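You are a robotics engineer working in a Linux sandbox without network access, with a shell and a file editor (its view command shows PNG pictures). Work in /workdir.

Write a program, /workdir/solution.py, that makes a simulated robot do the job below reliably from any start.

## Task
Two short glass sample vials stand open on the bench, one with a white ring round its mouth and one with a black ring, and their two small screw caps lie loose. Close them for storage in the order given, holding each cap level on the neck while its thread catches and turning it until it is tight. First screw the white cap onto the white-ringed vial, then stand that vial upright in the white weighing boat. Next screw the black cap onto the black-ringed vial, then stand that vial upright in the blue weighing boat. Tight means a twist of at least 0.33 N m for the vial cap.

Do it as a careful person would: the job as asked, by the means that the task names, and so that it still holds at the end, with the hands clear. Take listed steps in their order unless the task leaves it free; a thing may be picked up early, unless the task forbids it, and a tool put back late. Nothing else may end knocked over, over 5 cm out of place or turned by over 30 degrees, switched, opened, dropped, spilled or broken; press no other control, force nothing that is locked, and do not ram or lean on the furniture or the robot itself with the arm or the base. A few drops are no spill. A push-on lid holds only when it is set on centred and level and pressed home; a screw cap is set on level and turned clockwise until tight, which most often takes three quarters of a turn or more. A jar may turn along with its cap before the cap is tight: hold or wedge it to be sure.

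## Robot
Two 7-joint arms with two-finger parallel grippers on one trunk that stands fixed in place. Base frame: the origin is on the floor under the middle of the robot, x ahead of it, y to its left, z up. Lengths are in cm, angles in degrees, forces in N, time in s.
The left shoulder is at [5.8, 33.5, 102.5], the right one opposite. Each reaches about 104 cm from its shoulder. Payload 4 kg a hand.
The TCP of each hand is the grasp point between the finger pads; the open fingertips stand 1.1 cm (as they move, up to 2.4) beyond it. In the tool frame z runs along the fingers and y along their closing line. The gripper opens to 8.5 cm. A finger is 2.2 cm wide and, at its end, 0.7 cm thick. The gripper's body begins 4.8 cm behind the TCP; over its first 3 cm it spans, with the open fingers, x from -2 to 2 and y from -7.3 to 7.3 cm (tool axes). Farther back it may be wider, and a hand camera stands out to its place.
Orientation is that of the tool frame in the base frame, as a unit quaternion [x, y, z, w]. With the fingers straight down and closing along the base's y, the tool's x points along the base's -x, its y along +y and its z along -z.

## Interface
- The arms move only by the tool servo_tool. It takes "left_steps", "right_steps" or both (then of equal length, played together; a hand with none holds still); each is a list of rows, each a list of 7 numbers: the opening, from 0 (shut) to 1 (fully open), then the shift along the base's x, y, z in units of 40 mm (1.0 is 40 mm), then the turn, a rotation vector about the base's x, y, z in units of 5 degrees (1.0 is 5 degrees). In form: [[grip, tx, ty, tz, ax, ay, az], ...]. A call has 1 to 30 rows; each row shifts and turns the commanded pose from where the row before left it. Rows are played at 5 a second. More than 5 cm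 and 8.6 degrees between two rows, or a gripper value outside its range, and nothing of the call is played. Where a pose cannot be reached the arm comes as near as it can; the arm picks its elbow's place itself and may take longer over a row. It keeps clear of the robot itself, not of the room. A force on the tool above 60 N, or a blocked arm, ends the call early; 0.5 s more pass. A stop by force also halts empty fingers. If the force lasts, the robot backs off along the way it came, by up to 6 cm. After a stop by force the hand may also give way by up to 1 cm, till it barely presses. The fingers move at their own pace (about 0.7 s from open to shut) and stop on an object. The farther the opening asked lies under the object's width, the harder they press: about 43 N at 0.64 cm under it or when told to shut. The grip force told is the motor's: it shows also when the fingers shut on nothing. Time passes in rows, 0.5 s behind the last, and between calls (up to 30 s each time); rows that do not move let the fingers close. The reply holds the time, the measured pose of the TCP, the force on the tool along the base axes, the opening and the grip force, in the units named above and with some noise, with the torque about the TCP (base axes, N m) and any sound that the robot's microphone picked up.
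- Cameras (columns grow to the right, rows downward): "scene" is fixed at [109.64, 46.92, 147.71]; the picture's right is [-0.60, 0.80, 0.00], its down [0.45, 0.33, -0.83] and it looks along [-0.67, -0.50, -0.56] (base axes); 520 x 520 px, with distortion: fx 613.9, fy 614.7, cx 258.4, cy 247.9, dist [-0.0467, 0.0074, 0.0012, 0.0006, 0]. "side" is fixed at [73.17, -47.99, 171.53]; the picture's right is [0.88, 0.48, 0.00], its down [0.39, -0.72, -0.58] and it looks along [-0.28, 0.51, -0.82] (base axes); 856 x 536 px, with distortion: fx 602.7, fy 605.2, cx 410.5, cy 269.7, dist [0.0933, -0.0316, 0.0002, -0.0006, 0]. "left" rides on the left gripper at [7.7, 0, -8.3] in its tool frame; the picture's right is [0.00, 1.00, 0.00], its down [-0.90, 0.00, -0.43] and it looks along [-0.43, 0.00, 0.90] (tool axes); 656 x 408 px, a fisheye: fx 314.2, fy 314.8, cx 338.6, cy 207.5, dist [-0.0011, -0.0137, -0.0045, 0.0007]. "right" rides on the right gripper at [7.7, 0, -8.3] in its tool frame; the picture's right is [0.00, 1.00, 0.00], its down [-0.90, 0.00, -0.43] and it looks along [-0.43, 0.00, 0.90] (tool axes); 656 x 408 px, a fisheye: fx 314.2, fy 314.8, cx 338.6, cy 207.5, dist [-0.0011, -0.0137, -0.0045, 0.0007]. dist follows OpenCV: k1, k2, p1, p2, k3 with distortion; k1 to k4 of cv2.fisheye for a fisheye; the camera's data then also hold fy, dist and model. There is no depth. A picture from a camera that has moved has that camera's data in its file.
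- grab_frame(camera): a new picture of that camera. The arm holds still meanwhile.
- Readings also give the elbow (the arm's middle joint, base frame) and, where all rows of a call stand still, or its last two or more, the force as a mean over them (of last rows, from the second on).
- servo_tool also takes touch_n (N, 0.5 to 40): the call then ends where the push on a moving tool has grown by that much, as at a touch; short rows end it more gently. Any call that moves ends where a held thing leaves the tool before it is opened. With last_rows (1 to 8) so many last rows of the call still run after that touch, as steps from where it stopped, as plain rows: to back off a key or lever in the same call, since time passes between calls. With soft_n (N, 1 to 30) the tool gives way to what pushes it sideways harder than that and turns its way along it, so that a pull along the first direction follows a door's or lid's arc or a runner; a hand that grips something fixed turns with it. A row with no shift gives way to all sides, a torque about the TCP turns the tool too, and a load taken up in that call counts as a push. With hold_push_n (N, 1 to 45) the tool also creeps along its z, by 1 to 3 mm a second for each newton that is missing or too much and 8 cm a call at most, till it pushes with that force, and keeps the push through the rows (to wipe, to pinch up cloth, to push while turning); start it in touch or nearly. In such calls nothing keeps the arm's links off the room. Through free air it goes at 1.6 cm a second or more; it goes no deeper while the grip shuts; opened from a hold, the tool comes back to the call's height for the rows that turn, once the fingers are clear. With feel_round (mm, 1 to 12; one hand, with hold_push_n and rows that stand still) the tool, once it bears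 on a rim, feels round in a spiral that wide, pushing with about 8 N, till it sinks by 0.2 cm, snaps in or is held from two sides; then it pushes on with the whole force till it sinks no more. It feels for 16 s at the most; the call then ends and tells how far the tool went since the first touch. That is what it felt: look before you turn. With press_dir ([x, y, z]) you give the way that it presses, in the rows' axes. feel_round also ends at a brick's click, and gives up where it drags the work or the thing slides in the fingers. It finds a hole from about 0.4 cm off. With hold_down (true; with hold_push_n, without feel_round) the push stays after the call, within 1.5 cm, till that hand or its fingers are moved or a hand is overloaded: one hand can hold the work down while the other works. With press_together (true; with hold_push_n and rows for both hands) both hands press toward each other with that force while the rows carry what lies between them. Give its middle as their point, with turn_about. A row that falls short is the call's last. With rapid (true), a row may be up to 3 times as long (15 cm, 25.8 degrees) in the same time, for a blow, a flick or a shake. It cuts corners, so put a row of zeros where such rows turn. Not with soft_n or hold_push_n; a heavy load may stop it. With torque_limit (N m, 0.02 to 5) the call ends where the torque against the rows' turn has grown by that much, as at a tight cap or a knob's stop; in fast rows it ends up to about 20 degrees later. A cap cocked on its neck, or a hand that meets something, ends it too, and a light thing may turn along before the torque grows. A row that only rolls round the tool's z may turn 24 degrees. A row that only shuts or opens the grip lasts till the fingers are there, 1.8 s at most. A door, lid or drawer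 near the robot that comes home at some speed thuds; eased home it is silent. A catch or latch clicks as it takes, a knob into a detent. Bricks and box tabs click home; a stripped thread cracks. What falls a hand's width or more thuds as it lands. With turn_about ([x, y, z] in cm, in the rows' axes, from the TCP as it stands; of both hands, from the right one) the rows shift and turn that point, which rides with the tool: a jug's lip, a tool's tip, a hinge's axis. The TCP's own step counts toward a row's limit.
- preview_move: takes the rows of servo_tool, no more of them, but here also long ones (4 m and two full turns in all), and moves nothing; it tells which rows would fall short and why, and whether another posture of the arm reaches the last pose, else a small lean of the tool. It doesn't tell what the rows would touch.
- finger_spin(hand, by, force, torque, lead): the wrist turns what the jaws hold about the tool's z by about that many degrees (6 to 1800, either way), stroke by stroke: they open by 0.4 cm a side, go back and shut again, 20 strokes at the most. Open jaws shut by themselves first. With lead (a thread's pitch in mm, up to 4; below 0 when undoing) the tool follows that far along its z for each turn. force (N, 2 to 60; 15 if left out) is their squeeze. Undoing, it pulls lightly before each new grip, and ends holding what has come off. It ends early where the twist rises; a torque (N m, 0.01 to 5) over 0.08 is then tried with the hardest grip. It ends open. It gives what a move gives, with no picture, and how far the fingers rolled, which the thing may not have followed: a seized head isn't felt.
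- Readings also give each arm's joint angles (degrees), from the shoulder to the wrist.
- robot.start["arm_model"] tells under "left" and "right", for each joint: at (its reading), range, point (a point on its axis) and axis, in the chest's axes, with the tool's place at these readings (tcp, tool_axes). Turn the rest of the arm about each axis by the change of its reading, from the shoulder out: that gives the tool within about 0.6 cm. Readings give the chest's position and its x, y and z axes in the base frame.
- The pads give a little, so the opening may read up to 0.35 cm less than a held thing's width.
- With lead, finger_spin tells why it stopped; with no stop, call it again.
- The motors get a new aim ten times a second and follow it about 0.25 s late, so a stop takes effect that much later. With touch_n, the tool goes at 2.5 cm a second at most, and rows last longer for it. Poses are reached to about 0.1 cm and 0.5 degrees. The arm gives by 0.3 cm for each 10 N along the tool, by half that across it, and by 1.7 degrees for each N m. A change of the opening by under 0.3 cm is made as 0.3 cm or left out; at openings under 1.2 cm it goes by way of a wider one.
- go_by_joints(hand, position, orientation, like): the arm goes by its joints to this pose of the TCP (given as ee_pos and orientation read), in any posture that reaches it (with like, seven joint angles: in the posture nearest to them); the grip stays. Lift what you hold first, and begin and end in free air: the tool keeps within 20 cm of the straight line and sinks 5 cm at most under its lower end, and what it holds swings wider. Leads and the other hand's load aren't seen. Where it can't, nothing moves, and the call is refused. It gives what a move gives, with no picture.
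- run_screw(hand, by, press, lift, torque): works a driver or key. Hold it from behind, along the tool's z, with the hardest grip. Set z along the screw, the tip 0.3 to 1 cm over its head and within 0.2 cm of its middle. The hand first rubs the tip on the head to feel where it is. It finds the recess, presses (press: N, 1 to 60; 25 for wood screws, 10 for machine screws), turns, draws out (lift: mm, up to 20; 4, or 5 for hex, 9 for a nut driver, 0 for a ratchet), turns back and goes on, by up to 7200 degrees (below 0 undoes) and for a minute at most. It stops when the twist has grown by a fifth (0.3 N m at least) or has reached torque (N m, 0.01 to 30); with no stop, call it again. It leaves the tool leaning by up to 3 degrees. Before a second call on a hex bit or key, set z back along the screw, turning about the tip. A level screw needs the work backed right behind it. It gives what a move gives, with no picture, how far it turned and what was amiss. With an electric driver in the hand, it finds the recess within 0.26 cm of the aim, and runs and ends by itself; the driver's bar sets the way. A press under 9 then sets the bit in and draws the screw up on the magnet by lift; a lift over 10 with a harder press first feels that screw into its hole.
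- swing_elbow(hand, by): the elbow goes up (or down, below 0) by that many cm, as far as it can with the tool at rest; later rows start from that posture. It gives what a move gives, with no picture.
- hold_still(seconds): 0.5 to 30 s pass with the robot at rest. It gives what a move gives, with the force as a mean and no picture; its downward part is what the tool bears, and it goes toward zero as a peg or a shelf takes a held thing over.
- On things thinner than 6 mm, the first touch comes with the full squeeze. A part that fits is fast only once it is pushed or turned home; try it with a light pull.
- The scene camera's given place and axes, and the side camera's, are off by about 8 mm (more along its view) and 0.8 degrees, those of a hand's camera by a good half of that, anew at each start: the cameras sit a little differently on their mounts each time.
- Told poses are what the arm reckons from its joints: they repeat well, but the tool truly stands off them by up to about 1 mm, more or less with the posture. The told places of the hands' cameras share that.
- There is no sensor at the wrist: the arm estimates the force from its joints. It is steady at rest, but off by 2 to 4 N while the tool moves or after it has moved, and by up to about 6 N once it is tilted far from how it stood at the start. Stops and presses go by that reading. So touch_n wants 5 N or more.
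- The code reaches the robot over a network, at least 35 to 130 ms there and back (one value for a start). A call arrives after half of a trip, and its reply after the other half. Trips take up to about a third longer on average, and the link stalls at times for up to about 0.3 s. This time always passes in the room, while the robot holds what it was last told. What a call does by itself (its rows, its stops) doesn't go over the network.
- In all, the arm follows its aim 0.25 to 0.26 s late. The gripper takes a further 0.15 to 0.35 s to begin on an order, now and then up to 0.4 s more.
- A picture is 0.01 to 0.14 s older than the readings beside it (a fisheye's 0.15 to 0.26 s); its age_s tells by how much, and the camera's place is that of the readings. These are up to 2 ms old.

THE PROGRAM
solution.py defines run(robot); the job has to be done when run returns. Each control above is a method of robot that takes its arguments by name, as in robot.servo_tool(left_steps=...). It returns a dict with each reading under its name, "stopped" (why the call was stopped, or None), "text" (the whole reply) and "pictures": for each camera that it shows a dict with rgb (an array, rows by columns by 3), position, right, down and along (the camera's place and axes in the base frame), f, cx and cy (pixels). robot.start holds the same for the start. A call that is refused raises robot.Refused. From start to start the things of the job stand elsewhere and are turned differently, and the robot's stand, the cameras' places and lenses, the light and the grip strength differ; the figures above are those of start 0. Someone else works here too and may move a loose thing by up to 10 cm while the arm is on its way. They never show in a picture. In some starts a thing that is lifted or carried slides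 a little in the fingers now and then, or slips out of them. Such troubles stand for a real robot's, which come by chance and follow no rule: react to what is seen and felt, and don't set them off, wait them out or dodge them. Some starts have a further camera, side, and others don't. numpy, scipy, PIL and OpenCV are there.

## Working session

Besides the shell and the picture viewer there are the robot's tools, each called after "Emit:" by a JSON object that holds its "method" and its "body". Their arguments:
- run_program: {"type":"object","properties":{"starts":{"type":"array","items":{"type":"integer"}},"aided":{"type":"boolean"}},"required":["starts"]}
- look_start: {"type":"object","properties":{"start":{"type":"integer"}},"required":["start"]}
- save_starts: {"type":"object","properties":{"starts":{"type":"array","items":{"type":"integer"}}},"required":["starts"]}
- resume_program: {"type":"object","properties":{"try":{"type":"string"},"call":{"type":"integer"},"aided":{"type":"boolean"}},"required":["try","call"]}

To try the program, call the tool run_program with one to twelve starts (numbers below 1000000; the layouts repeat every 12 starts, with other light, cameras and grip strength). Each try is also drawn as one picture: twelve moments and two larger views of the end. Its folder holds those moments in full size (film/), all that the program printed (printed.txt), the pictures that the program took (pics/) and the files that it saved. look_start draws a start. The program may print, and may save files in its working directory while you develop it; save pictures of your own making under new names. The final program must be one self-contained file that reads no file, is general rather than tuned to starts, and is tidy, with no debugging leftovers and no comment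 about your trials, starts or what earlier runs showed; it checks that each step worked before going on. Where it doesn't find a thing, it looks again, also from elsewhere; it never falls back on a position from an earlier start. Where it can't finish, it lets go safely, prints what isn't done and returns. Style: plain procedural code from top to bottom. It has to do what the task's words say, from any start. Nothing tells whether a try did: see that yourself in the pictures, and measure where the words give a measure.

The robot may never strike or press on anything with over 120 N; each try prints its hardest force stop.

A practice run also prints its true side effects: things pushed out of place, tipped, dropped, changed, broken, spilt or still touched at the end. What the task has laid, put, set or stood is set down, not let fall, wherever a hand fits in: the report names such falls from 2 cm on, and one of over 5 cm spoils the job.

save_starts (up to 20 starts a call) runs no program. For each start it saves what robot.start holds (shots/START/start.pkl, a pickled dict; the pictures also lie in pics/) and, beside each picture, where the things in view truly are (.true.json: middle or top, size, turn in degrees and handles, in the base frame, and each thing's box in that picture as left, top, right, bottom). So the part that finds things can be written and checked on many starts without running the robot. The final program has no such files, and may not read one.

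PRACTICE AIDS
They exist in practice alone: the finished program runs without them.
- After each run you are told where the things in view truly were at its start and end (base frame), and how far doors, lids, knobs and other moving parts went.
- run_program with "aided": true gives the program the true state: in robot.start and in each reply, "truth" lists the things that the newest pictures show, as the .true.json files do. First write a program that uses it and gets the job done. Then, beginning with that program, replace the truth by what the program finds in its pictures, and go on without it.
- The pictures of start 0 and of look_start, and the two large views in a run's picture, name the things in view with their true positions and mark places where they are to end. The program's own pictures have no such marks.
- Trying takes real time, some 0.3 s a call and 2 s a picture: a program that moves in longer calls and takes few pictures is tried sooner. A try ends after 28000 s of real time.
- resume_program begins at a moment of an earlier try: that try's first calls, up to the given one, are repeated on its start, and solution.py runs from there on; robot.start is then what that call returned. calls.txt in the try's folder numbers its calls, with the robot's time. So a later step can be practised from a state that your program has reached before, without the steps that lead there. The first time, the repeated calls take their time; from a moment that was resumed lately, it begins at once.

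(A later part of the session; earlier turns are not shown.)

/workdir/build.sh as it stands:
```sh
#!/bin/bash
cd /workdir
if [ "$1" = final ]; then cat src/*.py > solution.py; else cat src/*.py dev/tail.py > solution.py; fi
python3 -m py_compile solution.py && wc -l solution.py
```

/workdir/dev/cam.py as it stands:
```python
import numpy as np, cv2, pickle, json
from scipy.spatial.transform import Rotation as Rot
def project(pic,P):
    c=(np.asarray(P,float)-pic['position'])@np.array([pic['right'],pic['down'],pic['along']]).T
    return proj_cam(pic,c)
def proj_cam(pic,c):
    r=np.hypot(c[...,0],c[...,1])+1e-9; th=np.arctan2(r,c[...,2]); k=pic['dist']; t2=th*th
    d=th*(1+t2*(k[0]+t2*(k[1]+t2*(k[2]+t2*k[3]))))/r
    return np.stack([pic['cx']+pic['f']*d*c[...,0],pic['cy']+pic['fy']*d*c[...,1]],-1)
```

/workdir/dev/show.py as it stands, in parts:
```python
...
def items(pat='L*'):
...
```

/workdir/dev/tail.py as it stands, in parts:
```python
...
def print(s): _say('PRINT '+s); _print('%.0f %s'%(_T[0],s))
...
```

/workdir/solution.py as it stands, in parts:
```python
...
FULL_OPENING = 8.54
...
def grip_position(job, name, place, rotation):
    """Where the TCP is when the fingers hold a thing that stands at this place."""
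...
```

```bash
cd /workdir && ls runs/018_start73/pics | grep png | tr '\n' ' '; echo; ls runs/018_start76/pics | grep png | tr '\n' ' '; cat dev/tail.py; cat pv.py; cat dev/test_off.py
```

```text
000_left.png 000_right.png 000_scene.png 000_side.png 009_left.png 010_right.png 012_left.png 013_right.png 016_left.png 017_right.png 024_left.png 026_left.png 032_left.png 049_left.png 050_right.png 052_left.png 053_right.png 056_left.png 057_right.png 064_left.png 066_left.png 072_left.png 077_left.png 081_right.png 083_right.png 089_left.png 179_left.png 180_right.png 182_left.png 183_right.png 185_left.png 186_right.png 192_left.png 194_left.png 200_left.png 202_left.png 213_left.png 214_right.png 217_left.png 218_right.png 220_left.png 221_right.png 227_left.png 229_left.png 243_left.png 244_right.png 246_left.png 247_right.png 249_left.png 250_right.png 256_right.png 258_right.png 263_right.png 277_left.png 278_right.png 280_left.png 281_right.png 283_left.png 284_right.png 290_left.png 292_left.png 297_left.png 301_left.png 305_right.png 307_right.png 312_left.png 401_left.png 402_right.png 404_left.png 405_right.png 407_left.png 408_right.png 413_left.png 415_left.png 422_left.png 423_right.png 425_left.png 426_right.png 428_left.png 429_right.png 435_left.png 436_right.png 438_left.png 439_right.png 441_left.png 442_right.png 448_left.png 450_left.png 455_left.png 457_left.png 468_left.png 469_right.png 471_left.png 472_right.png 474_left.png 475_right.png 481_left.png 482_right.png 484_left.png 485_right.png 487_left.png 488_right.png 
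000_left.png 000_right.png 000_scene.png 000_side.png 009_left.png 010_right.png 012_left.png 013_right.png 016_left.png 017_right.png 024_right.png 026_right.png 044_left.png 045_right.png 047_left.png 048_right.png 051_left.png 052_right.png 059_left.png 061_left.png 067_left.png 083_left.png 084_right.png 086_left.png 087_right.png 089_left.png 090_right.png 097_right.png 099_right.png 105_right.png 109_right.png 113_left.png 115_left.png 120_right.png 209_left.png 210_right.png 212_left.png 213_right.png 215_left.png 216_right.png 222_left.png 224_left.png 230_left.png 232_left.png 243_left.png 244_right.png 246_left.png 247_right.png 249_left.png 250_right.png 256_right.png 262_left.png 263_right.png 265_left.png 266_right.png 268_left.png 269_right.png 275_right.png 277_right.png 282_right.png 295_left.png 296_right.png 298_left.png 299_right.png 301_left.png 302_right.png 308_left.png 310_left.png 315_left.png 320_left.png 323_right.png 325_right.png 330_left.png 418_left.png 419_right.png 422_left.png 423_right.png 425_left.png 426_right.png 431_left.png 433_left.png 438_left.png 440_left.png 451_left.png 452_right.png 454_left.png 455_right.png 457_left.png 458_right.png 

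# ---- development logging
import pickle as _pk, time as _tm, traceback as _tb
_LOG=[]; _TXT=[]; _T=[0.0]
def _f(x):
    if isinstance(x,Rotation):
        M=x.as_matrix(); return 'R(%.0f,%.0f)'%(np.degrees(np.arctan2(M[1,0],M[0,0])),np.degrees(np.arccos(np.clip(-M[2,2],-1,1))))
    if isinstance(x,np.ndarray): return str(np.round(x,2).tolist()) if x.size<10 else 'arr'
    if isinstance(x,(float,np.floating)): return '%.3f'%x
    if isinstance(x,SimpleNamespace): return '.'
    if isinstance(x,(list,tuple)): return '('+','.join(map(_f,x))+')' if len(x)<5 else '[%d]'%len(x)
    if isinstance(x,dict): return '{'+','.join(f'{k}:{_f(v)}' for k,v in x.items())+'}' if len(x)<8 else '{}'
    return str(x)
def _say(s): _TXT.append('%6.1f %s'%(_T[0],s))
def _wrap(name,before=False):
    fn=globals()[name]
    def w(*a,**k):
        if before: _say('> '+name+_f(tuple(a[1:])) if len(a)<6 else '> '+name)
        t=_tm.process_time(); r=fn(*a,**k)
        if not before: _say('  %s(%s) = %s [%.1fs]'%(name,','.join(_f(x) for x in a[1:4]),_f(r),_tm.process_time()-t))
        return r
    globals()[name]=w
for _n in 'locate bench_height front_edge plan_capping best_carry'.split(): _wrap(_n)
for _n in 'survey grasp set_down carry seat_cap tighten clear_hands look withdraw take_cap_off'.split(): _wrap(_n,True)
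class _Rob:
    def __init__(s,r): s.r=r; s.start=r.start; s.Refused=r.Refused; s.n=0; s.last=r.start
    def __getattr__(s,name):
        def call(**k):
            try: r=getattr(s.r,name)(**k)
            except s.Refused as e:
                _say('   REFUSED %s %s'%(name,e)); raise
            s.n+=1
            _LOG.append((name,k,dict(r),{q:v for q,v in s.last.items() if q.startswith(('left_','right_'))}))
            if 'time' in r: _T[0]=r['time']
            if name=='grab_frame':
                _say('   #%d pic %s '%(s.n,k['camera'])+' '.join('%s%s%s'%(t['name'].split()[-1],t['centre'],'/%d'%t['tilt'] if t['tilt'] else '') for t in r.get('truth',[]) if t['name'] in('vial','vial cap','weighing boat') and t['centre'][2]<94.5).replace(', ',','))
            elif 'left_ee_pos' in r:
                s.last=r
                hs=[h for h in SIDES if h+'_steps' in k or k.get('hand')==h]
                ex=[l[:230] for l in r['text'].split('\n') if l.strip() and not l.startswith(('left_','right_','chest','time','left joints','right joints'))]
                _say('   #%d %s%s '%(s.n,name[:5],{q:v for q,v in k.items() if not q.endswith('steps') and q not in('hand','position','orientation','like')} or '')+' | '.join('%s %s %s w%s F%s T%s%s'%(h[0],r[h+'_ee_pos'],_f(Rotation.from_quat(r[h+'_orientation'])),r[h+'_width'],r[h+'_ft_force'],r[h+'_ft_torque'][2],' J%s'%np.round(r[h+'_joint angles']).astype(int).tolist()) for h in hs).replace(', ',',')+(' oT%s ff%s'%(r[OTHER[hs[0]]+'_ft_torque'][2],r[hs[0]+'_finger_force']) if len(hs)==1 else '')+(' !! '+' / '.join(ex) if ex else ''))
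            return r
        return call
_run=run; _print=print
def print(s): _say('PRINT '+s); _print('%.0f %s'%(_T[0],s))
def run(robot):
    try: _run(_Rob(robot))
    except Exception: _say(_tb.format_exc()); _print(_tb.format_exc()[-500:])
    finally:
        open('trace.txt','w').write('\n'.join(_TXT)+'\n'); _pk.dump(_LOG,open('log.pkl','wb'))
import sys,pickle,cv2,numpy as np
# pv.py cols scale [crop x0,y0,x1,y1] run:start:call ...
cols=int(sys.argv[1]); sc=float(sys.argv[2]); A=sys.argv[3:]; box=None
if ',' in A[0]: box=list(map(int,A[0].split(','))); A=A[1:]
C={}; ims=[]
for a in A:
    r,s,c=a.split(':'); k=(r,s)
    if k not in C: C.clear(); C[k]=pickle.load(open(f'/workdir/runs/{int(r):03d}_start{s}/log.pkl','rb'))
    im=list(C[k][int(c)-1][2]['pictures'].values())[0]['rgb'][...,::-1]
    if box: im=im[box[1]:box[3],box[0]:box[2]]
    im=cv2.resize(im,None,fx=sc,fy=sc,interpolation=cv2.INTER_CUBIC); cv2.putText(im,a,(3,14),0,0.5,(0,255,255),1); ims.append(im)
while len(ims)%cols: ims.append(ims[0]*0)
cv2.imwrite('/workdir/m.png',np.vstack([np.hstack(ims[i:i+cols]) for i in range(0,len(ims),cols)]))

def _run(robot):
    job = SimpleNamespace(robot=robot, reading=robot.start, opening=dict.fromkeys(SIDES, 0.0), held=dict.fromkeys(SIDES), bench=86.0, edge=55.0, closed=set(), setbacks=0)
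    job.aim = {hand: pose(job, hand) for hand in SIDES}
    job.places={'white vial':pose(job,'left')[0][:2],'white cap':np.array([66.,11.])}
    def show(w): print(w+' '+str([(o['name'][-3:],o['centre'],o['tilt']) for o in job.reading.get('truth',[]) if o['name'] in('vial','vial cap') and 5<o['centre'][1]<30])+' w%s %s'%(job.reading['left_width'],_f(pose(job,'left')[1])))
    show('start')
    take_cap_off(job,'left','white cap',lean(70,0)); show('off')
    clear_hands(job); show('end')
```

```bash
cd /workdir && python - <<'E'
import cv2,numpy as np
f=['runs/018_start73/pics/413_left.png','runs/018_start73/pics/415_left.png','runs/018_start76/pics/256_right.png','runs/018_start76/pics/275_right.png']
I=[cv2.imread(x) for x in f]
cv2.imwrite('m.png',np.vstack([np.hstack(I[:2]),np.hstack(I[2:])]))
E
```

```text
(no output)
```

View /workdir/m.png

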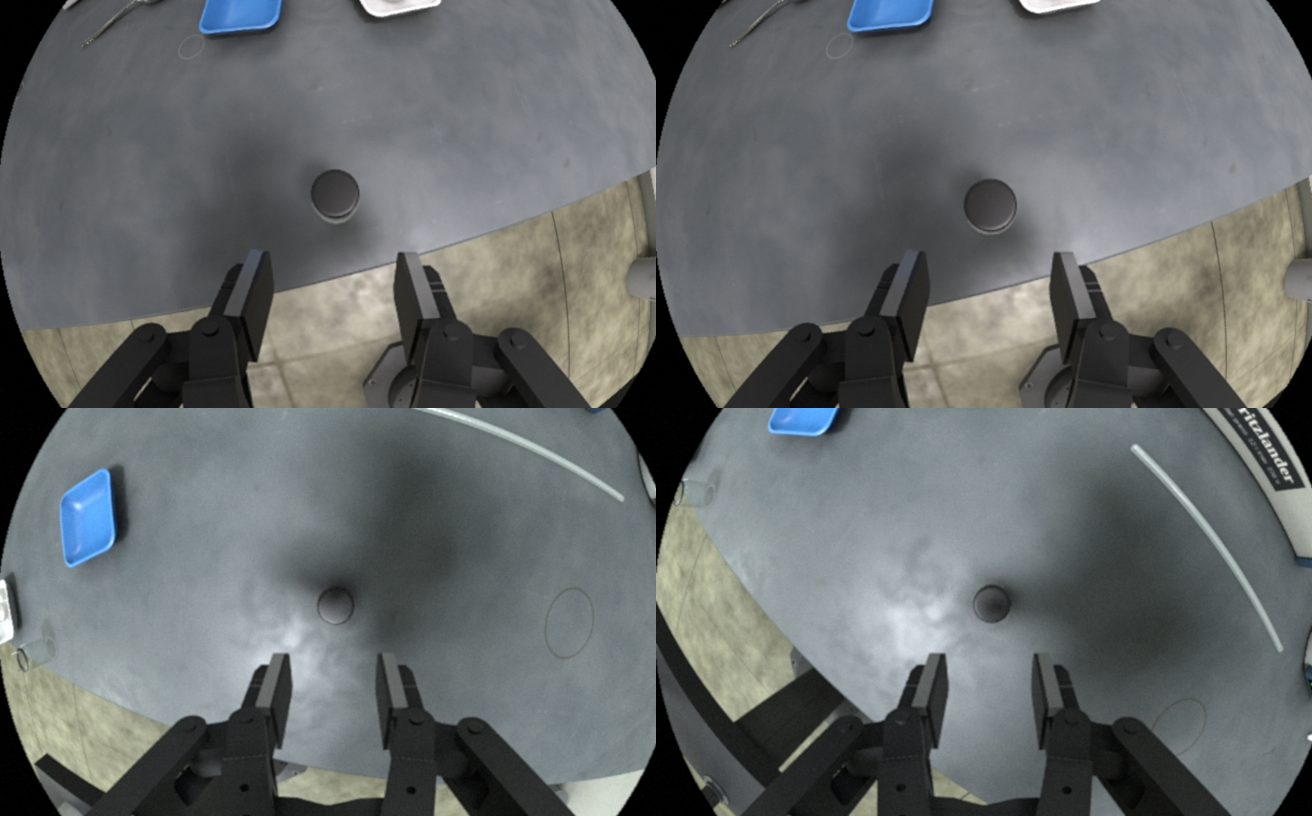

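```bash
cd /workdir && cat dev/slide.py; ls runs | cut -d_ -f1 | uniq -c | tr '\n' ' '; python dev/slide.py 8 9 10 11 12 17 2>&1 | cut -c1-200
```

```text
# in-hand offset of caps / vials through each hold; prints the holds where it changes
import sys,pickle,glob,numpy as np
from scipy.spatial.transform import Rotation as R
tot=0
for d in sorted(sum([glob.glob(f'/workdir/runs/{int(a):03d}_start*') for a in sys.argv[1:]],[]),key=lambda x:int(x.split('start')[1])):
    s=int(d.split('start')[1]); L=pickle.load(open(d+'/log.pkl','rb'))
    for h in('left','right'):
        hold=[]
        for i,(n,k,r,last) in enumerate(L+[('end',{},{h+'_width':9},None)]):
            if h+'_width' not in r: continue
            if r[h+'_width']<2.9 and r[h+'_finger_force']>15:
                kind='vial cap' if r[h+'_width']<2.5 else 'vial'
                c=[(np.array(o['centre'])-r[h+'_ee_pos'],o['tilt']) for o in r.get('truth',[]) if o['name']==kind]
                c=[x for x in c if np.linalg.norm(x[0])<4]
                if c: hold.append((i+1,R.from_quat(r[h+'_orientation']).inv().apply(c[0][0]),c[0][1],r[h+'_ee_pos'],kind,r[h+'_finger_force']))
            elif hold:
                P=np.array([x[3] for x in hold]); O=np.array([x[1] for x in hold])
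                if np.ptp(P,axis=0).max()>3:
                    tot+=1; dev=np.linalg.norm(O-O[0],axis=1)
                    if dev.max()>0.27:
                        out=[];prev=None
                        for x in hold:
                            if prev is None or np.linalg.norm(x[1]-prev)>0.17: out.append('#%d %s/%d z%.1f'%(x[0],np.round(x[1],2).tolist(),x[2],x[3][2])); prev=x[1]
                        print(s,h[0],hold[0][4][-3:],'ff%.0f'%hold[0][5],' '.join(out).replace(', ',','))
                hold=[]
print(tot,'carries')
      1 002       1 003       1 004       1 005       1 006      12 007       2 008      12 009      12 010      12 011      12 012       1 013       1 014       1 015       1 016      12 017      12 018 19 l cap ff42 #85 [0.06,-0.01,1.98]/0 z88.6 #86 [0.13,-0.02,1.77]/0 z96.0
22 l cap ff39 #25 [0.15,-0.01,1.89]/0 z88.5 #26 [0.1,0.13,1.62]/0 z95.9 #47 [0.14,-0.05,1.64]/0 z93.6
22 l cap ff39 #294 [0.2,-0.05,1.91]/0 z88.5 #295 [0.08,0.07,2.04]/2 z95.9
28 l cap ff33 #55 [0.06,0.07,2.06]/0 z88.7 #56 [0.14,0.06,1.71]/2 z89.4
32 r cap ff30 #166 [0.15,-0.06,1.99]/0 z88.6 #167 [0.11,-0.1,1.74]/0 z98.4
33 l ial ff36 #175 [-0.28,-0.05,1.74]/0 z90.7 #176 [-1.1,0.05,3.12]/3 z93.8
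34 l cap ff41 #27 [0.13,0.05,1.93]/0 z88.5 #28 [0.15,0.02,1.36]/0 z98.5
34 l ial ff42 #133 [0.01,0.03,1.85]/0 z90.8 #134 [0.03,-0.04,1.66]/0 z94.1
36 r cap ff44 #166 [0.08,-0.01,1.9]/0 z88.5 #167 [0.09,-0.04,1.72]/0 z98.4 #181 [0.04,0.04,1.56]/0 z95.2
36 r cap ff44 #220 [0.13,0.03,1.92]/0 z88.5 #221 [0.1,-0.01,1.62]/0 z98.4
42 l cap ff37 #85 [0.25,0.19,2.01]/0 z88.6 #86 [-0.07,0.01,2.02]/1 z98.5
45 l cap ff36 #85 [0.1,0.06,1.97]/0 z88.6 #86 [0.02,0.04,1.64]/0 z98.4
50 r ial ff36 #397 [0.04,0.07,1.88]/0 z90.8 #398 [-0.05,0.06,1.63]/1 z95.0
55 l cap ff38 #85 [0.22,0.01,1.94]/0 z88.5 #86 [0.08,-0.03,1.54]/0 z98.4
56 l ial ff40 #132 [0.04,-0.03,1.88]/0 z90.9 #133 [0.01,-0.05,1.61]/0 z95.0
59 l cap ff40 #58 [0.07,-0.06,1.97]/0 z88.6 #71 [0.08,-0.07,1.58]/0 z95.3
59 l ial ff40 #342 [-0.27,-0.02,1.95]/0 z90.9 #343 [-0.3,-0.03,1.76]/2 z95.2
69 r cap ff44 #282 [-0.11,-0.01,1.98]/0 z88.6 #283 [-0.02,0.06,1.52]/0 z98.4
316 carries
```

```bash
cd /workdir && cat dev/v1.py; cat dev/data.py | head -30; cat runs/018_start73/pics/415_left.json
```

```text
import sys,pickle,glob,time; sys.path.insert(0,'/workdir/dev')
from show import items
from exp import table
src=''.join(open(f).read() for f in sorted(glob.glob('/workdir/src/*.py')))
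OLD='across * np.maximum(across, -0.4 * across) - 0.6 * along ** 2'
VAR={'0':[], 'free':[(OLD,'across**2-along**2')], 'half':[(OLD,'across**2*np.where(across>0,1,.5)-.75*along**2')],
 'chroma':[('grey + 1.3 * (red - blue)','grey + 3 * (red - blue)')],
 'halfc':[(OLD,'across**2*np.where(across>0,1,.5)-.75*along**2'),('grey + 1.3 * (red - blue)','grey + 2 * (red - blue)')]}
names=sys.argv[1].split(',')
E_=[e for e in items('L*') if e['name'] in names]
for k in sys.argv[2:]:
    s=src
    for a,b in VAR[k]: assert a in s; s=s.replace(a,b)
    exec(s); G={}
    for e in E_:
        job=SimpleNamespace(bench=86.,mount={e['hand']:e['mount']}); n=e['name']; c=e['c']
        v=make_view(job,e['pic'],e['reading'],e['hand'])
        p,s1=locate([v],n,c+[.31,-.2],1.5,86.)
        others=[np.array(q['centre'][:2]) for q in e['truth'] if q['name']!='weighing boat' and 'boat' not in n]+[c]
        s2=locate([v],n,c,11,86.,others)[1]
        ray=c-v.origin[:2]; ray/=np.linalg.norm(ray)
        G.setdefault((n,e['ctx']),[]).append((np.linalg.norm(p-c),s1,s2,(p-c)@ray,e['id']))
    print(k); table(G)
import pickle,numpy as np,cv2,sys,glob
sys.path.insert(0,'/workdir/dev')
from cam import *
LAY={0:[(63.5,26.4),(76.6,10.6),(56.7,-28.8),(60.3,2.4),(67,18),(67,-18)],
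1:[(64.8,25.2),(85.1,6.7),(73,18.7),(86.8,19.4),(77,23),(77,-13)],
2:[(79.4,0.1),(79.3,-9),(68.5,2),(77.9,-25.6),(72,18),(72,-18)],
3:[(73.5,-0.5),(83.7,-4.4),(63.3,-21.7),(76,-14.6),(72,13),(72,-23)],
4:[(83.8,-2),(62.8,21.5),(61,10.7),(74.8,3.9),(72,18),(72,-18)],
5:[(63.9,8),(57,9.7),(56,-2.4),(69,-6),(67,18),(67,-18)],
6:[(76.8,9.5),(74,-1.6),(59.7,-14.9),(62.4,-6.7),(72,13),(72,-23)],
7:[(80.5,17.1),(77.7,-3),(65.1,-7.3),(79.7,-17.2),(72,13),(72,-23)],
8:[(69.5,22.2),(63.7,6.8),(67.9,-28.4),(67.9,-8.2),(67,18),(67,-18)],
9:[(74.1,2.1),(84.6,5.8),(79.3,-15.4),(62.9,-5.1),(72,23),(72,-13)],
10:[(55.7,28),(70.6,7.6),(65.9,-23.8),(73.5,-1.8),(67,18),(67,-18)],
11:[(65.5,37.3),(76.4,6.4),(63.5,-18),(80.7,16.4),(72,23),(72,-13)]}
NAMES=['white vial','white boat','black vial','blue boat','white cap','black cap']
def load(s,run='007'):
    L=pickle.load(open(f'/workdir/runs/{run}_start{s}/log.pkl','rb'))
    out=[]
    for tag,r in L:
        if tag!='start' and r.get('pictures'):
            for h,p in r['pictures'].items():
                out.append(dict(tag=tag,hand=h,pic=p,state=r.get('state'),truth=r.get('truth')))
    return out
def which(s,tag):
    c=eval(tag[tag.index('('):])
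    return NAMES[int(np.argmin([np.hypot(c[0]-x,c[1]-y) for x,y in LAY[s%12]]))],np.array(c)
{"position": [66.91, 16.24, 107.4], "right": [-0.2598, -0.9657, 0.0015], "down": [-0.9626, 0.2588, -0.0808], "along": [0.0775, -0.0224, -0.9967], "f": 314.2, "cx": 338.6, "cy": 207.5, "fy": 314.8, "dist": [-0.0011, -0.0137, -0.0045, 0.0007], "model": "fisheye", "age_s": 0.189}
```

```bash
cd /workdir && cat > dev/inject.py <<'E'

# ---- fault injection: one thing is let slip while it is carried
_play=play; _INJ={}
def play(job,paths,**k):
    if not _INJ:
        rng=np.random.default_rng(int(abs(job.robot.start['left_ee_pos'][0]*100+job.robot.start['right_ee_pos'][1]*7)*100))
        _INJ.update(kind=['white cap','white closed'][rng.integers(2)] if _KIND is None else _KIND,share=rng.random(),done=False)
    for hand,path in paths.items():
        name=job.held[hand]
        if name==_INJ['kind'] and not _INJ['done'] and len(path)>2:
            z0=grip_position(job,name,(0,0),path[-1][1])[2]
            high=[i for i,(p,r) in enumerate(path) if p[2]-z0>2.9]
            if high:
                i=high[int(_INJ['share']*len(high))]; _INJ['done']=True
                _play(job,{hand:path[:i+1]},rest=0)
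                w=job.reading[hand+'_width']
                job.reading=job.robot.servo_tool(**{hand+'_steps':[[(w+0.5)/FULL_OPENING,0,0,0,0,0,0]]*4+[[0,0,0,0,0,0,0]]*8})
                print('INJECT %s from %.1f at %s: '%(name,path[i][0][2]-z0,np.round(path[i][0],1))+str([(o['name'][-3:],o['centre'],o['tilt']) for o in job.reading.get('truth',[]) if o['name'] in('vial','vial cap') and np.linalg.norm(np.array(o['centre'][:2])-path[i][0][:2])<12]))
                return _play(job,{hand:path[i+1:] or [path[i]]},**k)
    return _play(job,paths,**k)
_next=next_step
def next_step(job,colour,missing):
    if colour=='black': raise SystemExit
    _next(job,colour,missing)
_run0=_run
def _run(robot):
    try: _run0(robot)
    except SystemExit: print('white done')
_KIND=None
E
./build.sh && cat dev/inject.py >> solution.py && python -m py_compile solution.py
```

```text
897 solution.py
```

Emit:
{"method": "run_program", "body": {"starts": [84,85,86,87,88,89,90,91,92,93,94,95], "aided": true}}

```text
start 84: the program ran to its end; ended at 319 s after 182 calls; force stops 0; side effects: none; picture: runs/019_start84/film.png
truly, at the start (base frame, cm): vial middle [63.5, 26.4, 89.0], turned -28.0 degrees; weighing boat middle [76.6, 10.6, 87.0], turned -144.0 degrees; vial middle [56.7, -28.8, 89.0], turned -7.0 degrees; weighing boat middle [60.3, 2.4, 87.0], turned -30.0 degrees; vial cap middle [67.0, 18.0, 86.6], turned -90.0 degrees; vial cap middle [67.0, -18.0, 86.6], turned -90.0 degrees
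truly, at the end (base frame, cm): vial middle [76.7, 10.9, 89.4], turned -4.0 degrees; weighing boat middle [76.6, 10.6, 87.0], turned -144.0 degrees; vial middle [56.7, -28.8, 89.0], turned -7.0 degrees; weighing boat middle [60.3, 2.4, 87.0], turned -30.0 degrees; vial cap middle [67.0, -18.0, 86.6], turned -90.0 degrees; vial cap middle [85.0, 50.0, 95.3], turned -90.0 degrees; tall vial middle [85.0, 50.0, 90.8], turned -90.0 degrees; stirring rod middle [83.0, -30.0, 86.3], turned -88.0 degrees; teaspoon middle [84.0, 28.0, 86.7], turned -86.0 degrees; vial cap middle [76.7, 10.9, 92.1], turned 114.0 degrees
truly, parts that move: balance tare button slides from 0 (shut) to 2 (open) mm: -0 at the start, -0 to -0 on the way, -0 at the end; pellet press power button slides from 0 (shut) to 2 (open) mm: -0 at the start, -0 to -0 on the way, -0 at the end; pellet press release button slides from 0 (shut) to 2 (open) mm: -0 at the start, -0 to -0 on the way, -0 at the end; pellet press start button slides from 0 (shut) to 2 (open) mm: -0 at the start, -0 to -0 on the way, -0 at the end; pellet press guard door turns from 0 (shut) to 115 (open) degrees: 0 at the start, 0 to 0 on the way, 0 at the end; mixer cup slides from 0 (shut) to 3 (open) mm: -0 at the start, -0 to -0 on the way, -0 at the end; balance right door slides from 0 (shut) to 150 (open) mm: 0 at the start, 0 to 0 on the way, 0 at the end
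242 INJECT white closed from 4.2 at [71.2 13.3 95. ]: [('ial', [71.7, 13.3, 89.0], 0), ('cap', [71.7, 13.3, 91.7], 0)]
243 Setback: the white closed slipped out of the fingers.
319 white done

start 85: the program ran to its end; ended at 381 s after 224 calls; force stops 0; side effects: none; picture: runs/019_start85/film.png
truly, at the start (base frame, cm): vial middle [64.8, 25.2, 89.0], turned -164.0 degrees; weighing boat middle [85.1, 6.7, 87.0], turned 97.0 degrees; vial middle [73.0, 18.7, 89.0], turned 123.0 degrees; weighing boat middle [86.8, 19.4, 87.0], turned 163.0 degrees
truly, at the end (base frame, cm): vial middle [85.0, 6.7, 89.4], turned 171.0 degrees; weighing boat middle [85.1, 6.7, 87.0], turned 97.0 degrees; vial middle [73.0, 18.7, 89.0], turned 123.0 degrees; weighing boat middle [86.8, 19.4, 87.0], turned 163.0 degrees
truly, parts that move: pellet press power button slides from 0 (shut) to 2 (open) mm: -0 at the start, -0 to -0 on the way, -0 at the end; mixer cup slides from 0 (shut) to 3 (open) mm: -0 at the start, -0 to -0 on the way, -0 at the end; balance tare button slides from 0 (shut) to 2 (open) mm: -0 at the start, -0 to -0 on the way, -0 at the end; pellet press release button slides from 0 (shut) to 2 (open) mm: -0 at the start, -0 to -0 on the way, -0 at the end; balance right door slides from 0 (shut) to 150 (open) mm: 0 at the start, 0 to 0 on the way, 0 at the end
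301 INJECT white closed from 4.2 at [78.7  8.9 94.9]: [('ial', [79.2, 8.3, 89.0], 0), ('ial', [73.0, 18.7, 89.0], 0), ('cap', [79.2, 8.4, 91.7], 0)]
302 Setback: the white closed slipped out of the fingers.
381 white done

start 86: the program ran to its end; ended at 489 s after 277 calls; force stops 0; side effects: vial in1 tipped; boat was pushed out of place; picture: runs/019_start86/film.png
truly, at the start (base frame, cm): vial middle [79.4, 0.1, 89.0], turned 163.0 degrees; weighing boat middle [79.3, -9.0, 87.0], turned -34.0 degrees; vial middle [68.5, 2.0, 89.0], turned 127.0 degrees; weighing boat middle [77.9, -25.6, 87.0], turned 142.0 degrees; vial cap middle [72.0, 18.0, 86.6], turned -90.0 degrees; vial cap middle [72.0, -18.0, 86.6], turned -90.0 degrees
truly, at the end (base frame, cm): vial middle [70.9, -8.1, 87.4], turned -168.0 degrees; weighing boat middle [85.3, -12.0, 87.0], turned 56.0 degrees; vial middle [68.5, 2.0, 89.0], turned 127.0 degrees; weighing boat middle [77.9, -25.6, 87.0], turned 142.0 degrees; vial cap middle [72.0, -18.0, 86.6], turned -90.0 degrees; vial cap middle [90.0, 50.0, 95.3], turned -90.0 degrees; vial cap middle [71.5, -10.8, 87.4], turned 13.0 degrees
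truly, parts that move: balance tare button slides from 0 (shut) to 2 (open) mm: -0 at the start, -0 to -0 on the way, -0 at the end; pellet press power button slides from 0 (shut) to 2 (open) mm: -0 at the start, -0 to -0 on the way, -0 at the end; pellet press release button slides from 0 (shut) to 2 (open) mm: -0 at the start, -0 to -0 on the way, -0 at the end; pellet press start button slides from 0 (shut) to 2 (open) mm: -0 at the start, -0 to -0 on the way, -0 at the end; mixer cup slides from 0 (shut) to 3 (open) mm: -0 at the start, -0 to -0 on the way, -0 at the end; pellet press guard door turns from 0 (shut) to 115 (open) degrees: 0 at the start, 0 to 0 on the way, 0 at the end; balance right door slides from 0 (shut) to 150 (open) mm: 0 at the start, 0 to 0 on the way, 0 at the end; balance left door slides from 0 (shut) to 150 (open) mm: 0 at the start, 0 to 0 on the way, 0 at the end
343 INJECT white closed from 4.2 at [73.2 -5.1 95. ]: [('ial', [73.8, -4.7, 89.0], 0), ('ial', [68.5, 2.0, 89.0], 0), ('cap', [73.8, -4.7, 91.7], 0)]
345 Setback: the white closed slipped out of the fingers.
394 Setback: the white closed cannot be found.
441 Setback: the white closed cannot be found.
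489 Setback: the white closed cannot be found.
489 Not done: the white-ringed vial does not stand in the white boat.
489 Not done: the black-ringed vial is not closed and does not stand in the blue boat.

start 87: the program ran to its end; ended at 436 s after 244 calls; force stops 0; side effects: none; picture: runs/019_start87/film.png
truly, at the start (base frame, cm): vial middle [73.5, -0.5, 89.0], turned 101.0 degrees; weighing boat middle [83.7, -4.4, 87.0], turned 164.0 degrees; vial middle [63.3, -21.7, 89.0], turned -59.0 degrees; weighing boat middle [76.0, -14.6, 87.0], turned -176.0 degrees
truly, at the end (base frame, cm): vial middle [83.7, -4.3, 89.4], turned 96.0 degrees; weighing boat middle [83.8, -4.4, 87.0], turned 164.0 degrees; vial middle [63.3, -21.7, 89.0], turned -59.0 degrees; weighing boat middle [76.0, -14.6, 87.0], turned -176.0 degrees; vial cap middle [72.0, -23.0, 86.6], turned -90.0 degrees; vial cap middle [90.0, 45.0, 95.3], turned -90.0 degrees; tall vial middle [90.0, 45.0, 90.8], turned -90.0 degrees
truly, parts that move: pellet press power button slides from 0 (shut) to 2 (open) mm: -0 at the start, -0 to -0 on the way, -0 at the end; balance tare button slides from 0 (shut) to 2 (open) mm: -0 at the start, -0 to -0 on the way, -0 at the end; pellet press release button slides from 0 (shut) to 2 (open) mm: -0 at the start, -0 to -0 on the way, -0 at the end; mixer cup slides from 0 (shut) to 3 (open) mm: -0 at the start, -0 to -0 on the way, -0 at the end; pellet press start button slides from 0 (shut) to 2 (open) mm: -0 at the start, -0 to -0 on the way, -0 at the end; pellet press guard door turns from 0 (shut) to 115 (open) degrees: 0 at the start, 0 to 0 on the way, 0 at the end; balance right door slides from 0 (shut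) to 150 (open) mm: 0 at the start, 0 to 0 on the way, 0 at the end
356 INJECT white closed from 4.2 at [76.  -7.1 94.9]: [('ial', [76.5, -6.8, 89.0], 0), ('cap', [76.5, -6.8, 91.7], 0)]
358 Setback: the white closed slipped out of the fingers.
436 white done

start 88: the program ran to its end; ended at 447 s after 247 calls; force stops 0; side effects: none; picture: runs/019_start88/film.png
truly, at the start (base frame, cm): vial middle [83.8, -2.0, 89.0], turned -50.0 degrees; weighing boat middle [62.8, 21.5, 87.0], turned 25.0 degrees; vial middle [61.0, 10.7, 89.0], turned 64.0 degrees; weighing boat middle [74.8, 3.9, 87.0], turned -66.0 degrees
truly, at the end (base frame, cm): vial middle [62.8, 21.7, 89.4], turned -27.0 degrees; weighing boat middle [62.8, 21.5, 87.0], turned 25.0 degrees; vial middle [61.0, 10.7, 89.0], turned 64.0 degrees; weighing boat middle [74.8, 3.9, 87.0], turned -66.0 degrees; vial cap middle [62.8, 21.7, 92.1], turned -90.0 degrees; vial cap middle [72.0, -18.0, 86.6], turned -90.0 degrees; vial cap middle [90.0, 50.0, 95.3], turned -90.0 degrees
truly, parts that move: balance tare button slides from 0 (shut) to 2 (open) mm: -0 at the start, -0 to -0 on the way, -0 at the end; pellet press power button slides from 0 (shut) to 2 (open) mm: -0 at the start, -0 to -0 on the way, -0 at the end; pellet press release button slides from 0 (shut) to 2 (open) mm: -0 at the start, -0 to -0 on the way, -0 at the end; pellet press start button slides from 0 (shut) to 2 (open) mm: -0 at the start, -0 to -0 on the way, -0 at the end; pellet press guard door turns from 0 (shut) to 115 (open) degrees: 0 at the start, 0 to 0 on the way, 0 at the end; mixer cup slides from 0 (shut) to 3 (open) mm: -0 at the start, -0 to -0 on the way, -0 at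 the end
173 INJECT white cap from 8.0 at [63.6 -3.2 96.6]: [('ial', [65.2, -8.0, 89.0], 0), ('cap', [63.5, -3.2, 86.6], 0)]
177 Setback: the white cap slipped out of the fingers.
447 white done

start 89: the program ran to its end; ended at 365 s after 212 calls; force stops 0; side effects: none; picture: runs/019_start89/film.png
truly, at the start (base frame, cm): vial middle [63.9, 8.0, 89.0], turned 126.0 degrees; weighing boat middle [57.0, 9.7, 87.0], turned -94.0 degrees; vial middle [56.0, -2.4, 89.0], turned 121.0 degrees; weighing boat middle [69.0, -6.0, 87.0], turned 116.0 degrees
truly, at the end (base frame, cm): vial middle [56.4, 6.5, 89.4], turned 107.0 degrees; weighing boat middle [56.3, 6.5, 87.0], turned -99.0 degrees; vial middle [56.0, -2.4, 89.0], turned 121.0 degrees; weighing boat middle [69.0, -6.0, 87.0], turned 116.0 degrees; vial cap middle [67.0, -18.0, 86.6], turned -90.0 degrees; vial cap middle [85.0, 50.0, 95.3], turned -90.0 degrees; vial cap middle [56.4, 6.5, 92.1], turned 111.0 degrees; tall vial middle [85.0, 50.0, 90.8], turned -90.0 degrees; stirring rod middle [83.0, -30.0, 86.3], turned -88.0 degrees; teaspoon middle [84.0, 28.0, 86.7], turned -86.0 degrees
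truly, parts that move: pellet press power button slides from 0 (shut) to 2 (open) mm: -0 at the start, -0 to -0 on the way, -0 at the end; balance tare button slides from 0 (shut) to 2 (open) mm: -0 at the start, -0 to -0 on the way, -0 at the end; pellet press release button slides from 0 (shut) to 2 (open) mm: -0 at the start, -0 to -0 on the way, -0 at the end; pellet press start button slides from 0 (shut) to 2 (open) mm: -0 at the start, -0 to -0 on the way, -0 at the end; pellet press guard door turns from 0 (shut) to 115 (open) degrees: 0 at the start, 0 to 0 on the way, 0 at the end; mixer cup slides from 0 (shut) to 3 (open) mm: -0 at the start, -0 to -0 on the way, -0 at the end; balance right door slides from 0 (shut) to 150 (open) mm: 0 at the start, 0 to 0 on the way, 0 at the end
286 INJECT white closed from 4.2 at [58.8 13.3 95.1]: [('ial', [58.6, 14.7, 89.0], 0), ('cap', [58.6, 14.7, 91.7], 0)]
287 Setback: the white closed slipped out of the fingers.
365 white done

start 90: the program ran to its end; ended at 452 s after 251 calls; force stops 0; side effects: none; picture: runs/019_start90/film.png
truly, at the start (base frame, cm): vial middle [76.8, 9.5, 89.0], turned -50.0 degrees; weighing boat middle [74.0, -1.6, 87.0], turned 129.0 degrees; vial middle [59.7, -14.9, 89.0], turned -53.0 degrees; weighing boat middle [62.4, -6.7, 87.0], turned -115.0 degrees; vial cap middle [72.0, 13.0, 86.6], turned -90.0 degrees
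truly, at the end (base frame, cm): vial middle [74.1, -1.7, 89.4], turned -73.0 degrees; weighing boat middle [74.0, -1.7, 87.0], turned 129.0 degrees; vial middle [59.7, -14.9, 89.0], turned -53.0 degrees; weighing boat middle [62.4, -6.7, 87.0], turned -115.0 degrees; vial cap middle [72.0, -23.0, 86.6], turned -90.0 degrees; vial cap middle [90.0, 45.0, 95.3], turned -90.0 degrees; tall vial middle [90.0, 45.0, 90.8], turned -90.0 degrees
truly, parts that move: pellet press power button slides from 0 (shut) to 2 (open) mm: -0 at the start, -0 to -0 on the way, -0 at the end; balance tare button slides from 0 (shut) to 2 (open) mm: -0 at the start, -0 to -0 on the way, -0 at the end; pellet press release button slides from 0 (shut) to 2 (open) mm: -0 at the start, -0 to -0 on the way, -0 at the end; mixer cup slides from 0 (shut) to 3 (open) mm: -0 at the start, -0 to -0 on the way, -0 at the end; pellet press start button slides from 0 (shut) to 2 (open) mm: -0 at the start, -0 to -0 on the way, -0 at the end; pellet press guard door turns from 0 (shut) to 115 (open) degrees: 0 at the start, 0 to 0 on the way, 0 at the end; balance right door slides from 0 (shut) to 150 (open) mm: 0 at the start, 0 to 0 on the way, 0 at the end
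171 INJECT white cap from 8.2 at [67.3 13.7 96.8]: [('ial', [67.3, 16.1, 89.0], 0), ('cap', [63.9, 9.6, 86.6], 0)]
174 Setback: the white cap slipped out of the fingers.
452 white done

start 91: the program ran to its end; ended at 417 s after 243 calls; force stops 0; side effects: none; picture: runs/019_start91/film.png
truly, at the start (base frame, cm): vial middle [80.5, 17.1, 89.0], turned 14.0 degrees; weighing boat middle [77.7, -3.0, 87.0], turned -137.0 degrees; vial middle [65.1, -7.3, 89.0], turned 165.0 degrees; weighing boat middle [79.7, -17.2, 87.0], turned -130.0 degrees; vial cap middle [72.0, -23.0, 86.6], turned -90.0 degrees
truly, at the end (base frame, cm): vial middle [77.7, -3.1, 89.4], turned -5.0 degrees; weighing boat middle [77.7, -3.0, 87.0], turned -137.0 degrees; vial middle [65.1, -7.3, 89.0], turned 165.0 degrees; weighing boat middle [79.7, -17.2, 87.0], turned -130.0 degrees; vial cap middle [72.0, -23.0, 86.6], turned -90.0 degrees; vial cap middle [90.0, 45.0, 95.3], turned -90.0 degrees; tall vial middle [90.0, 45.0, 90.8], turned -90.0 degrees
truly, parts that move: pellet press power button slides from 0 (shut) to 2 (open) mm: -0 at the start, -0 to -0 on the way, -0 at the end; balance tare button slides from 0 (shut) to 2 (open) mm: -0 at the start, -0 to -0 on the way, -0 at the end; pellet press release button slides from 0 (shut) to 2 (open) mm: -0 at the start, -0 to -0 on the way, -0 at the end; mixer cup slides from 0 (shut) to 3 (open) mm: -0 at the start, -0 to -0 on the way, -0 at the end; pellet press start button slides from 0 (shut) to 2 (open) mm: -0 at the start, -0 to -0 on the way, -0 at the end; pellet press guard door turns from 0 (shut) to 115 (open) degrees: 0 at the start, 0 to 0 on the way, 0 at the end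; balance right door slides from 0 (shut) to 150 (open) mm: 0 at the start, 0 to 0 on the way, 0 at the end; balance sliding lid slides from 0 (shut) to 150 (open) mm: 0 at the start, 0 to 0 on the way, 0 at the end
167 INJECT white cap from 8.2 at [66.  17.  96.8]: [('ial', [69.2, 20.0, 89.0], 0), ('cap', [66.0, 17.0, 86.6], 0)]
169 Setback: the white cap slipped out of the fingers.
417 white done

start 92: the program ran to its end; ended at 397 s after 223 calls; force stops 0; side effects: vial in1 tipped; picture: runs/019_start92/film.png
truly, at the start (base frame, cm): vial middle [69.5, 22.2, 89.0], turned 3.0 degrees; weighing boat middle [63.7, 6.8, 87.0], turned 128.0 degrees; vial middle [67.9, -28.4, 89.0], turned 150.0 degrees; weighing boat middle [67.9, -8.2, 87.0], turned 74.0 degrees
truly, at the end (base frame, cm): vial middle [63.1, 8.1, 88.4], turned 12.0 degrees; weighing boat middle [62.7, 8.0, 87.0], turned 126.0 degrees; vial middle [67.9, -28.4, 89.0], turned 150.0 degrees; weighing boat middle [67.9, -8.2, 87.0], turned 74.0 degrees; vial cap middle [67.0, -18.0, 86.6], turned -90.0 degrees; vial cap middle [85.0, 50.0, 95.3], turned -90.0 degrees; tall vial middle [85.0, 50.0, 90.8], turned -90.0 degrees; stirring rod middle [83.0, -30.0, 86.3], turned -88.0 degrees; vial cap middle [65.2, 6.5, 89.1], turned 22.0 degrees; teaspoon middle [84.0, 28.0, 86.7], turned -86.0 degrees
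truly, parts that move: balance tare button slides from 0 (shut) to 2 (open) mm: -0 at the start, -0 to -0 on the way, -0 at the end; pellet press power button slides from 0 (shut) to 2 (open) mm: -0 at the start, -0 to -0 on the way, -0 at the end; pellet press release button slides from 0 (shut) to 2 (open) mm: -0 at the start, -0 to -0 on the way, -0 at the end; pellet press start button slides from 0 (shut) to 2 (open) mm: -0 at the start, -0 to -0 on the way, -0 at the end; pellet press guard door turns from 0 (shut) to 115 (open) degrees: 0 at the start, 0 to 0 on the way, 0 at the end; mixer cup slides from 0 (shut) to 3 (open) mm: -0 at the start, -0 to -0 on the way, -0 at the end; balance right door slides from 0 (shut) to 150 (open) mm: 0 at the start, 0 to 0 on the way, 0 at the end; balance left door slides from 0 (shut) to 150 (open) mm: 0 at the start, 0 to 0 on the way, 0 at the end
252 INJECT white closed from 4.2 at [62.3  7.6 95.1]: [('ial', [63.1, 8.1, 88.4], 75), ('cap', [65.2, 6.5, 89.1], 75)]
253 Setback: the white closed slipped out of the fingers.
302 Setback: the white closed cannot be found.
349 Setback: the white closed cannot be found.
397 Setback: the white closed cannot be found.
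397 Not done: the white-ringed vial does not stand in the white boat.
397 Not done: the black-ringed vial is not closed and does not stand in the blue boat.

start 93: the program ran to its end; ended at 418 s after 249 calls; force stops 0; side effects: none; picture: runs/019_start93/film.png
truly, at the start (base frame, cm): vial middle [74.1, 2.1, 89.0], turned -60.0 degrees; weighing boat middle [84.6, 5.8, 87.0], turned 154.0 degrees; vial middle [79.3, -15.4, 89.0], turned -122.0 degrees; weighing boat middle [62.9, -5.1, 87.0], turned -179.0 degrees; vial cap middle [72.0, -13.0, 86.6], turned -90.0 degrees; vial cap middle [72.0, 23.0, 86.6], turned -90.0 degrees
truly, at the end (base frame, cm): vial middle [84.7, 5.8, 89.4], turned -60.0 degrees; weighing boat middle [84.6, 5.8, 87.0], turned 153.0 degrees; vial middle [79.3, -15.4, 89.0], turned -122.0 degrees; weighing boat middle [62.9, -5.1, 87.0], turned -179.0 degrees; vial cap middle [72.0, -13.0, 86.6], turned -90.0 degrees; vial cap middle [90.0, 55.0, 95.3], turned -90.0 degrees
truly, parts that move: balance tare button slides from 0 (shut) to 2 (open) mm: -0 at the start, -0 to -0 on the way, -0 at the end; pellet press power button slides from 0 (shut) to 2 (open) mm: -0 at the start, -0 to -0 on the way, -0 at the end; pellet press release button slides from 0 (shut) to 2 (open) mm: -0 at the start, -0 to -0 on the way, -0 at the end; pellet press start button slides from 0 (shut) to 2 (open) mm: -0 at the start, -0 to -0 on the way, -0 at the end; mixer cup slides from 0 (shut) to 3 (open) mm: -0 at the start, -0 to -0 on the way, -0 at the end; pellet press guard door turns from 0 (shut) to 115 (open) degrees: 0 at the start, 0 to 0 on the way, 0 at the end; balance right door slides from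 0 (shut) to 150 (open) mm: 0 at the start, 0 to 0 on the way, 0 at the end
340 INJECT white closed from 4.2 at [78.3  8.1 94.9]: [('ial', [78.6, 7.3, 89.1], 8), ('cap', [78.5, 7.0, 91.8], 8)]
341 Setback: the white closed slipped out of the fingers.
418 white done

start 94: the program ran to its end; ended at 518 s after 271 calls; force stops 0; side effects: vial in1 tipped; boat was pushed out of place; picture: runs/019_start94/film.png
truly, at the start (base frame, cm): vial middle [55.7, 28.0, 89.0], turned 134.0 degrees; weighing boat middle [70.6, 7.6, 87.0], turned 96.0 degrees; vial middle [65.9, -23.8, 89.0], turned -84.0 degrees; weighing boat middle [73.5, -1.8, 87.0], turned -179.0 degrees; vial cap middle [67.0, -18.0, 86.6], turned -90.0 degrees; vial cap middle [67.0, 18.0, 86.6], turned -90.0 degrees
truly, at the end (base frame, cm): vial middle [66.3, 10.5, 87.4], turned -176.0 degrees; weighing boat middle [62.2, 2.0, 87.0], turned 51.0 degrees; vial middle [65.9, -23.8, 89.0], turned -84.0 degrees; weighing boat middle [73.5, -1.8, 87.0], turned -179.0 degrees; vial cap middle [67.0, -18.0, 86.6], turned -90.0 degrees; vial cap middle [85.0, 50.0, 95.3], turned -90.0 degrees; tall vial middle [85.0, 50.0, 90.8], turned -90.0 degrees; stirring rod middle [83.0, -30.0, 86.3], turned -88.0 degrees; vial cap middle [66.4, 7.8, 87.4], turned -177.0 degrees; teaspoon middle [84.0, 28.0, 86.7], turned -86.0 degrees
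truly, parts that move: balance tare button slides from 0 (shut) to 2 (open) mm: -0 at the start, -0 to -0 on the way, -0 at the end; pellet press power button slides from 0 (shut) to 2 (open) mm: -0 at the start, -0 to -0 on the way, -0 at the end; pellet press release button slides from 0 (shut) to 2 (open) mm: -0 at the start, -0 to -0 on the way, -0 at the end; pellet press start button slides from 0 (shut) to 2 (open) mm: -0 at the start, -0 to -0 on the way, -0 at the end; pellet press guard door turns from 0 (shut) to 115 (open) degrees: 0 at the start, 0 to 0 on the way, 0 at the end; mixer cup slides from 0 (shut) to 3 (open) mm: -0 at the start, -0 to -0 on the way, -0 at the end; balance right door slides from 0 (shut) to 150 (open) mm: 0 at the start, 0 to 0 on the way, 0 at the end; pellet press ram slides from 0 (shut) to 10 (open) mm: -0 at the start, -0 to -0 on the way, -0 at the end
128 Setback: the white cap does not sit on the neck.
384 INJECT white closed from 4.2 at [65.5 11.6 95. ]: [('ial', [66.3, 10.5, 87.4], 90), ('cap', [66.4, 7.8, 87.4], 90)]
385 Setback: the white closed slipped out of the fingers.
435 Setback: the white closed cannot be found.
469 Setback: the white closed has been moved.
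518 Setback: the white closed cannot be found.
518 Not done: the white-ringed vial does not stand in the white boat.
518 Not done: the black-ringed vial is not closed and does not stand in the blue boat.

start 95: the program ran to its end; ended at 396 s after 224 calls; force stops 0; side effects: none; picture: runs/019_start95/film.png
truly, at the start (base frame, cm): vial middle [65.5, 37.3, 89.0], turned -88.0 degrees; weighing boat middle [76.4, 6.4, 87.0], turned -163.0 degrees; vial middle [63.5, -18.0, 89.0], turned 100.0 degrees; weighing boat middle [80.7, 16.4, 87.0], turned 96.0 degrees; vial cap middle [72.0, -13.0, 86.6], turned -90.0 degrees
truly, at the end (base frame, cm): vial middle [76.6, 6.4, 89.4], turned -126.0 degrees; weighing boat middle [76.4, 6.4, 87.0], turned -163.0 degrees; vial middle [63.5, -18.0, 89.0], turned 100.0 degrees; weighing boat middle [80.7, 16.4, 87.0], turned 96.0 degrees; vial cap middle [72.0, -13.0, 86.6], turned -90.0 degrees; vial cap middle [90.0, 55.0, 95.3], turned -90.0 degrees
truly, parts that move: balance tare button slides from 0 (shut) to 2 (open) mm: -0 at the start, -0 to -0 on the way, -0 at the end; pellet press power button slides from 0 (shut) to 2 (open) mm: -0 at the start, -0 to -0 on the way, -0 at the end; pellet press release button slides from 0 (shut) to 2 (open) mm: -0 at the start, -0 to -0 on the way, -0 at the end; pellet press start button slides from 0 (shut) to 2 (open) mm: -0 at the start, -0 to -0 on the way, -0 at the end; mixer cup slides from 0 (shut) to 3 (open) mm: -0 at the start, -0 to -0 on the way, -0 at the end; pellet press guard door turns from 0 (shut) to 115 (open) degrees: 0 at the start, 0 to 0 on the way, 0 at the end
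121 INJECT white cap from 8.2 at [63.2 33.7 96.7]: [('ial', [65.5, 37.3, 89.0], 0), ('cap', [63.4, 33.9, 86.6], 0)]
122 Setback: the white cap slipped out of the fingers.
396 white done
```

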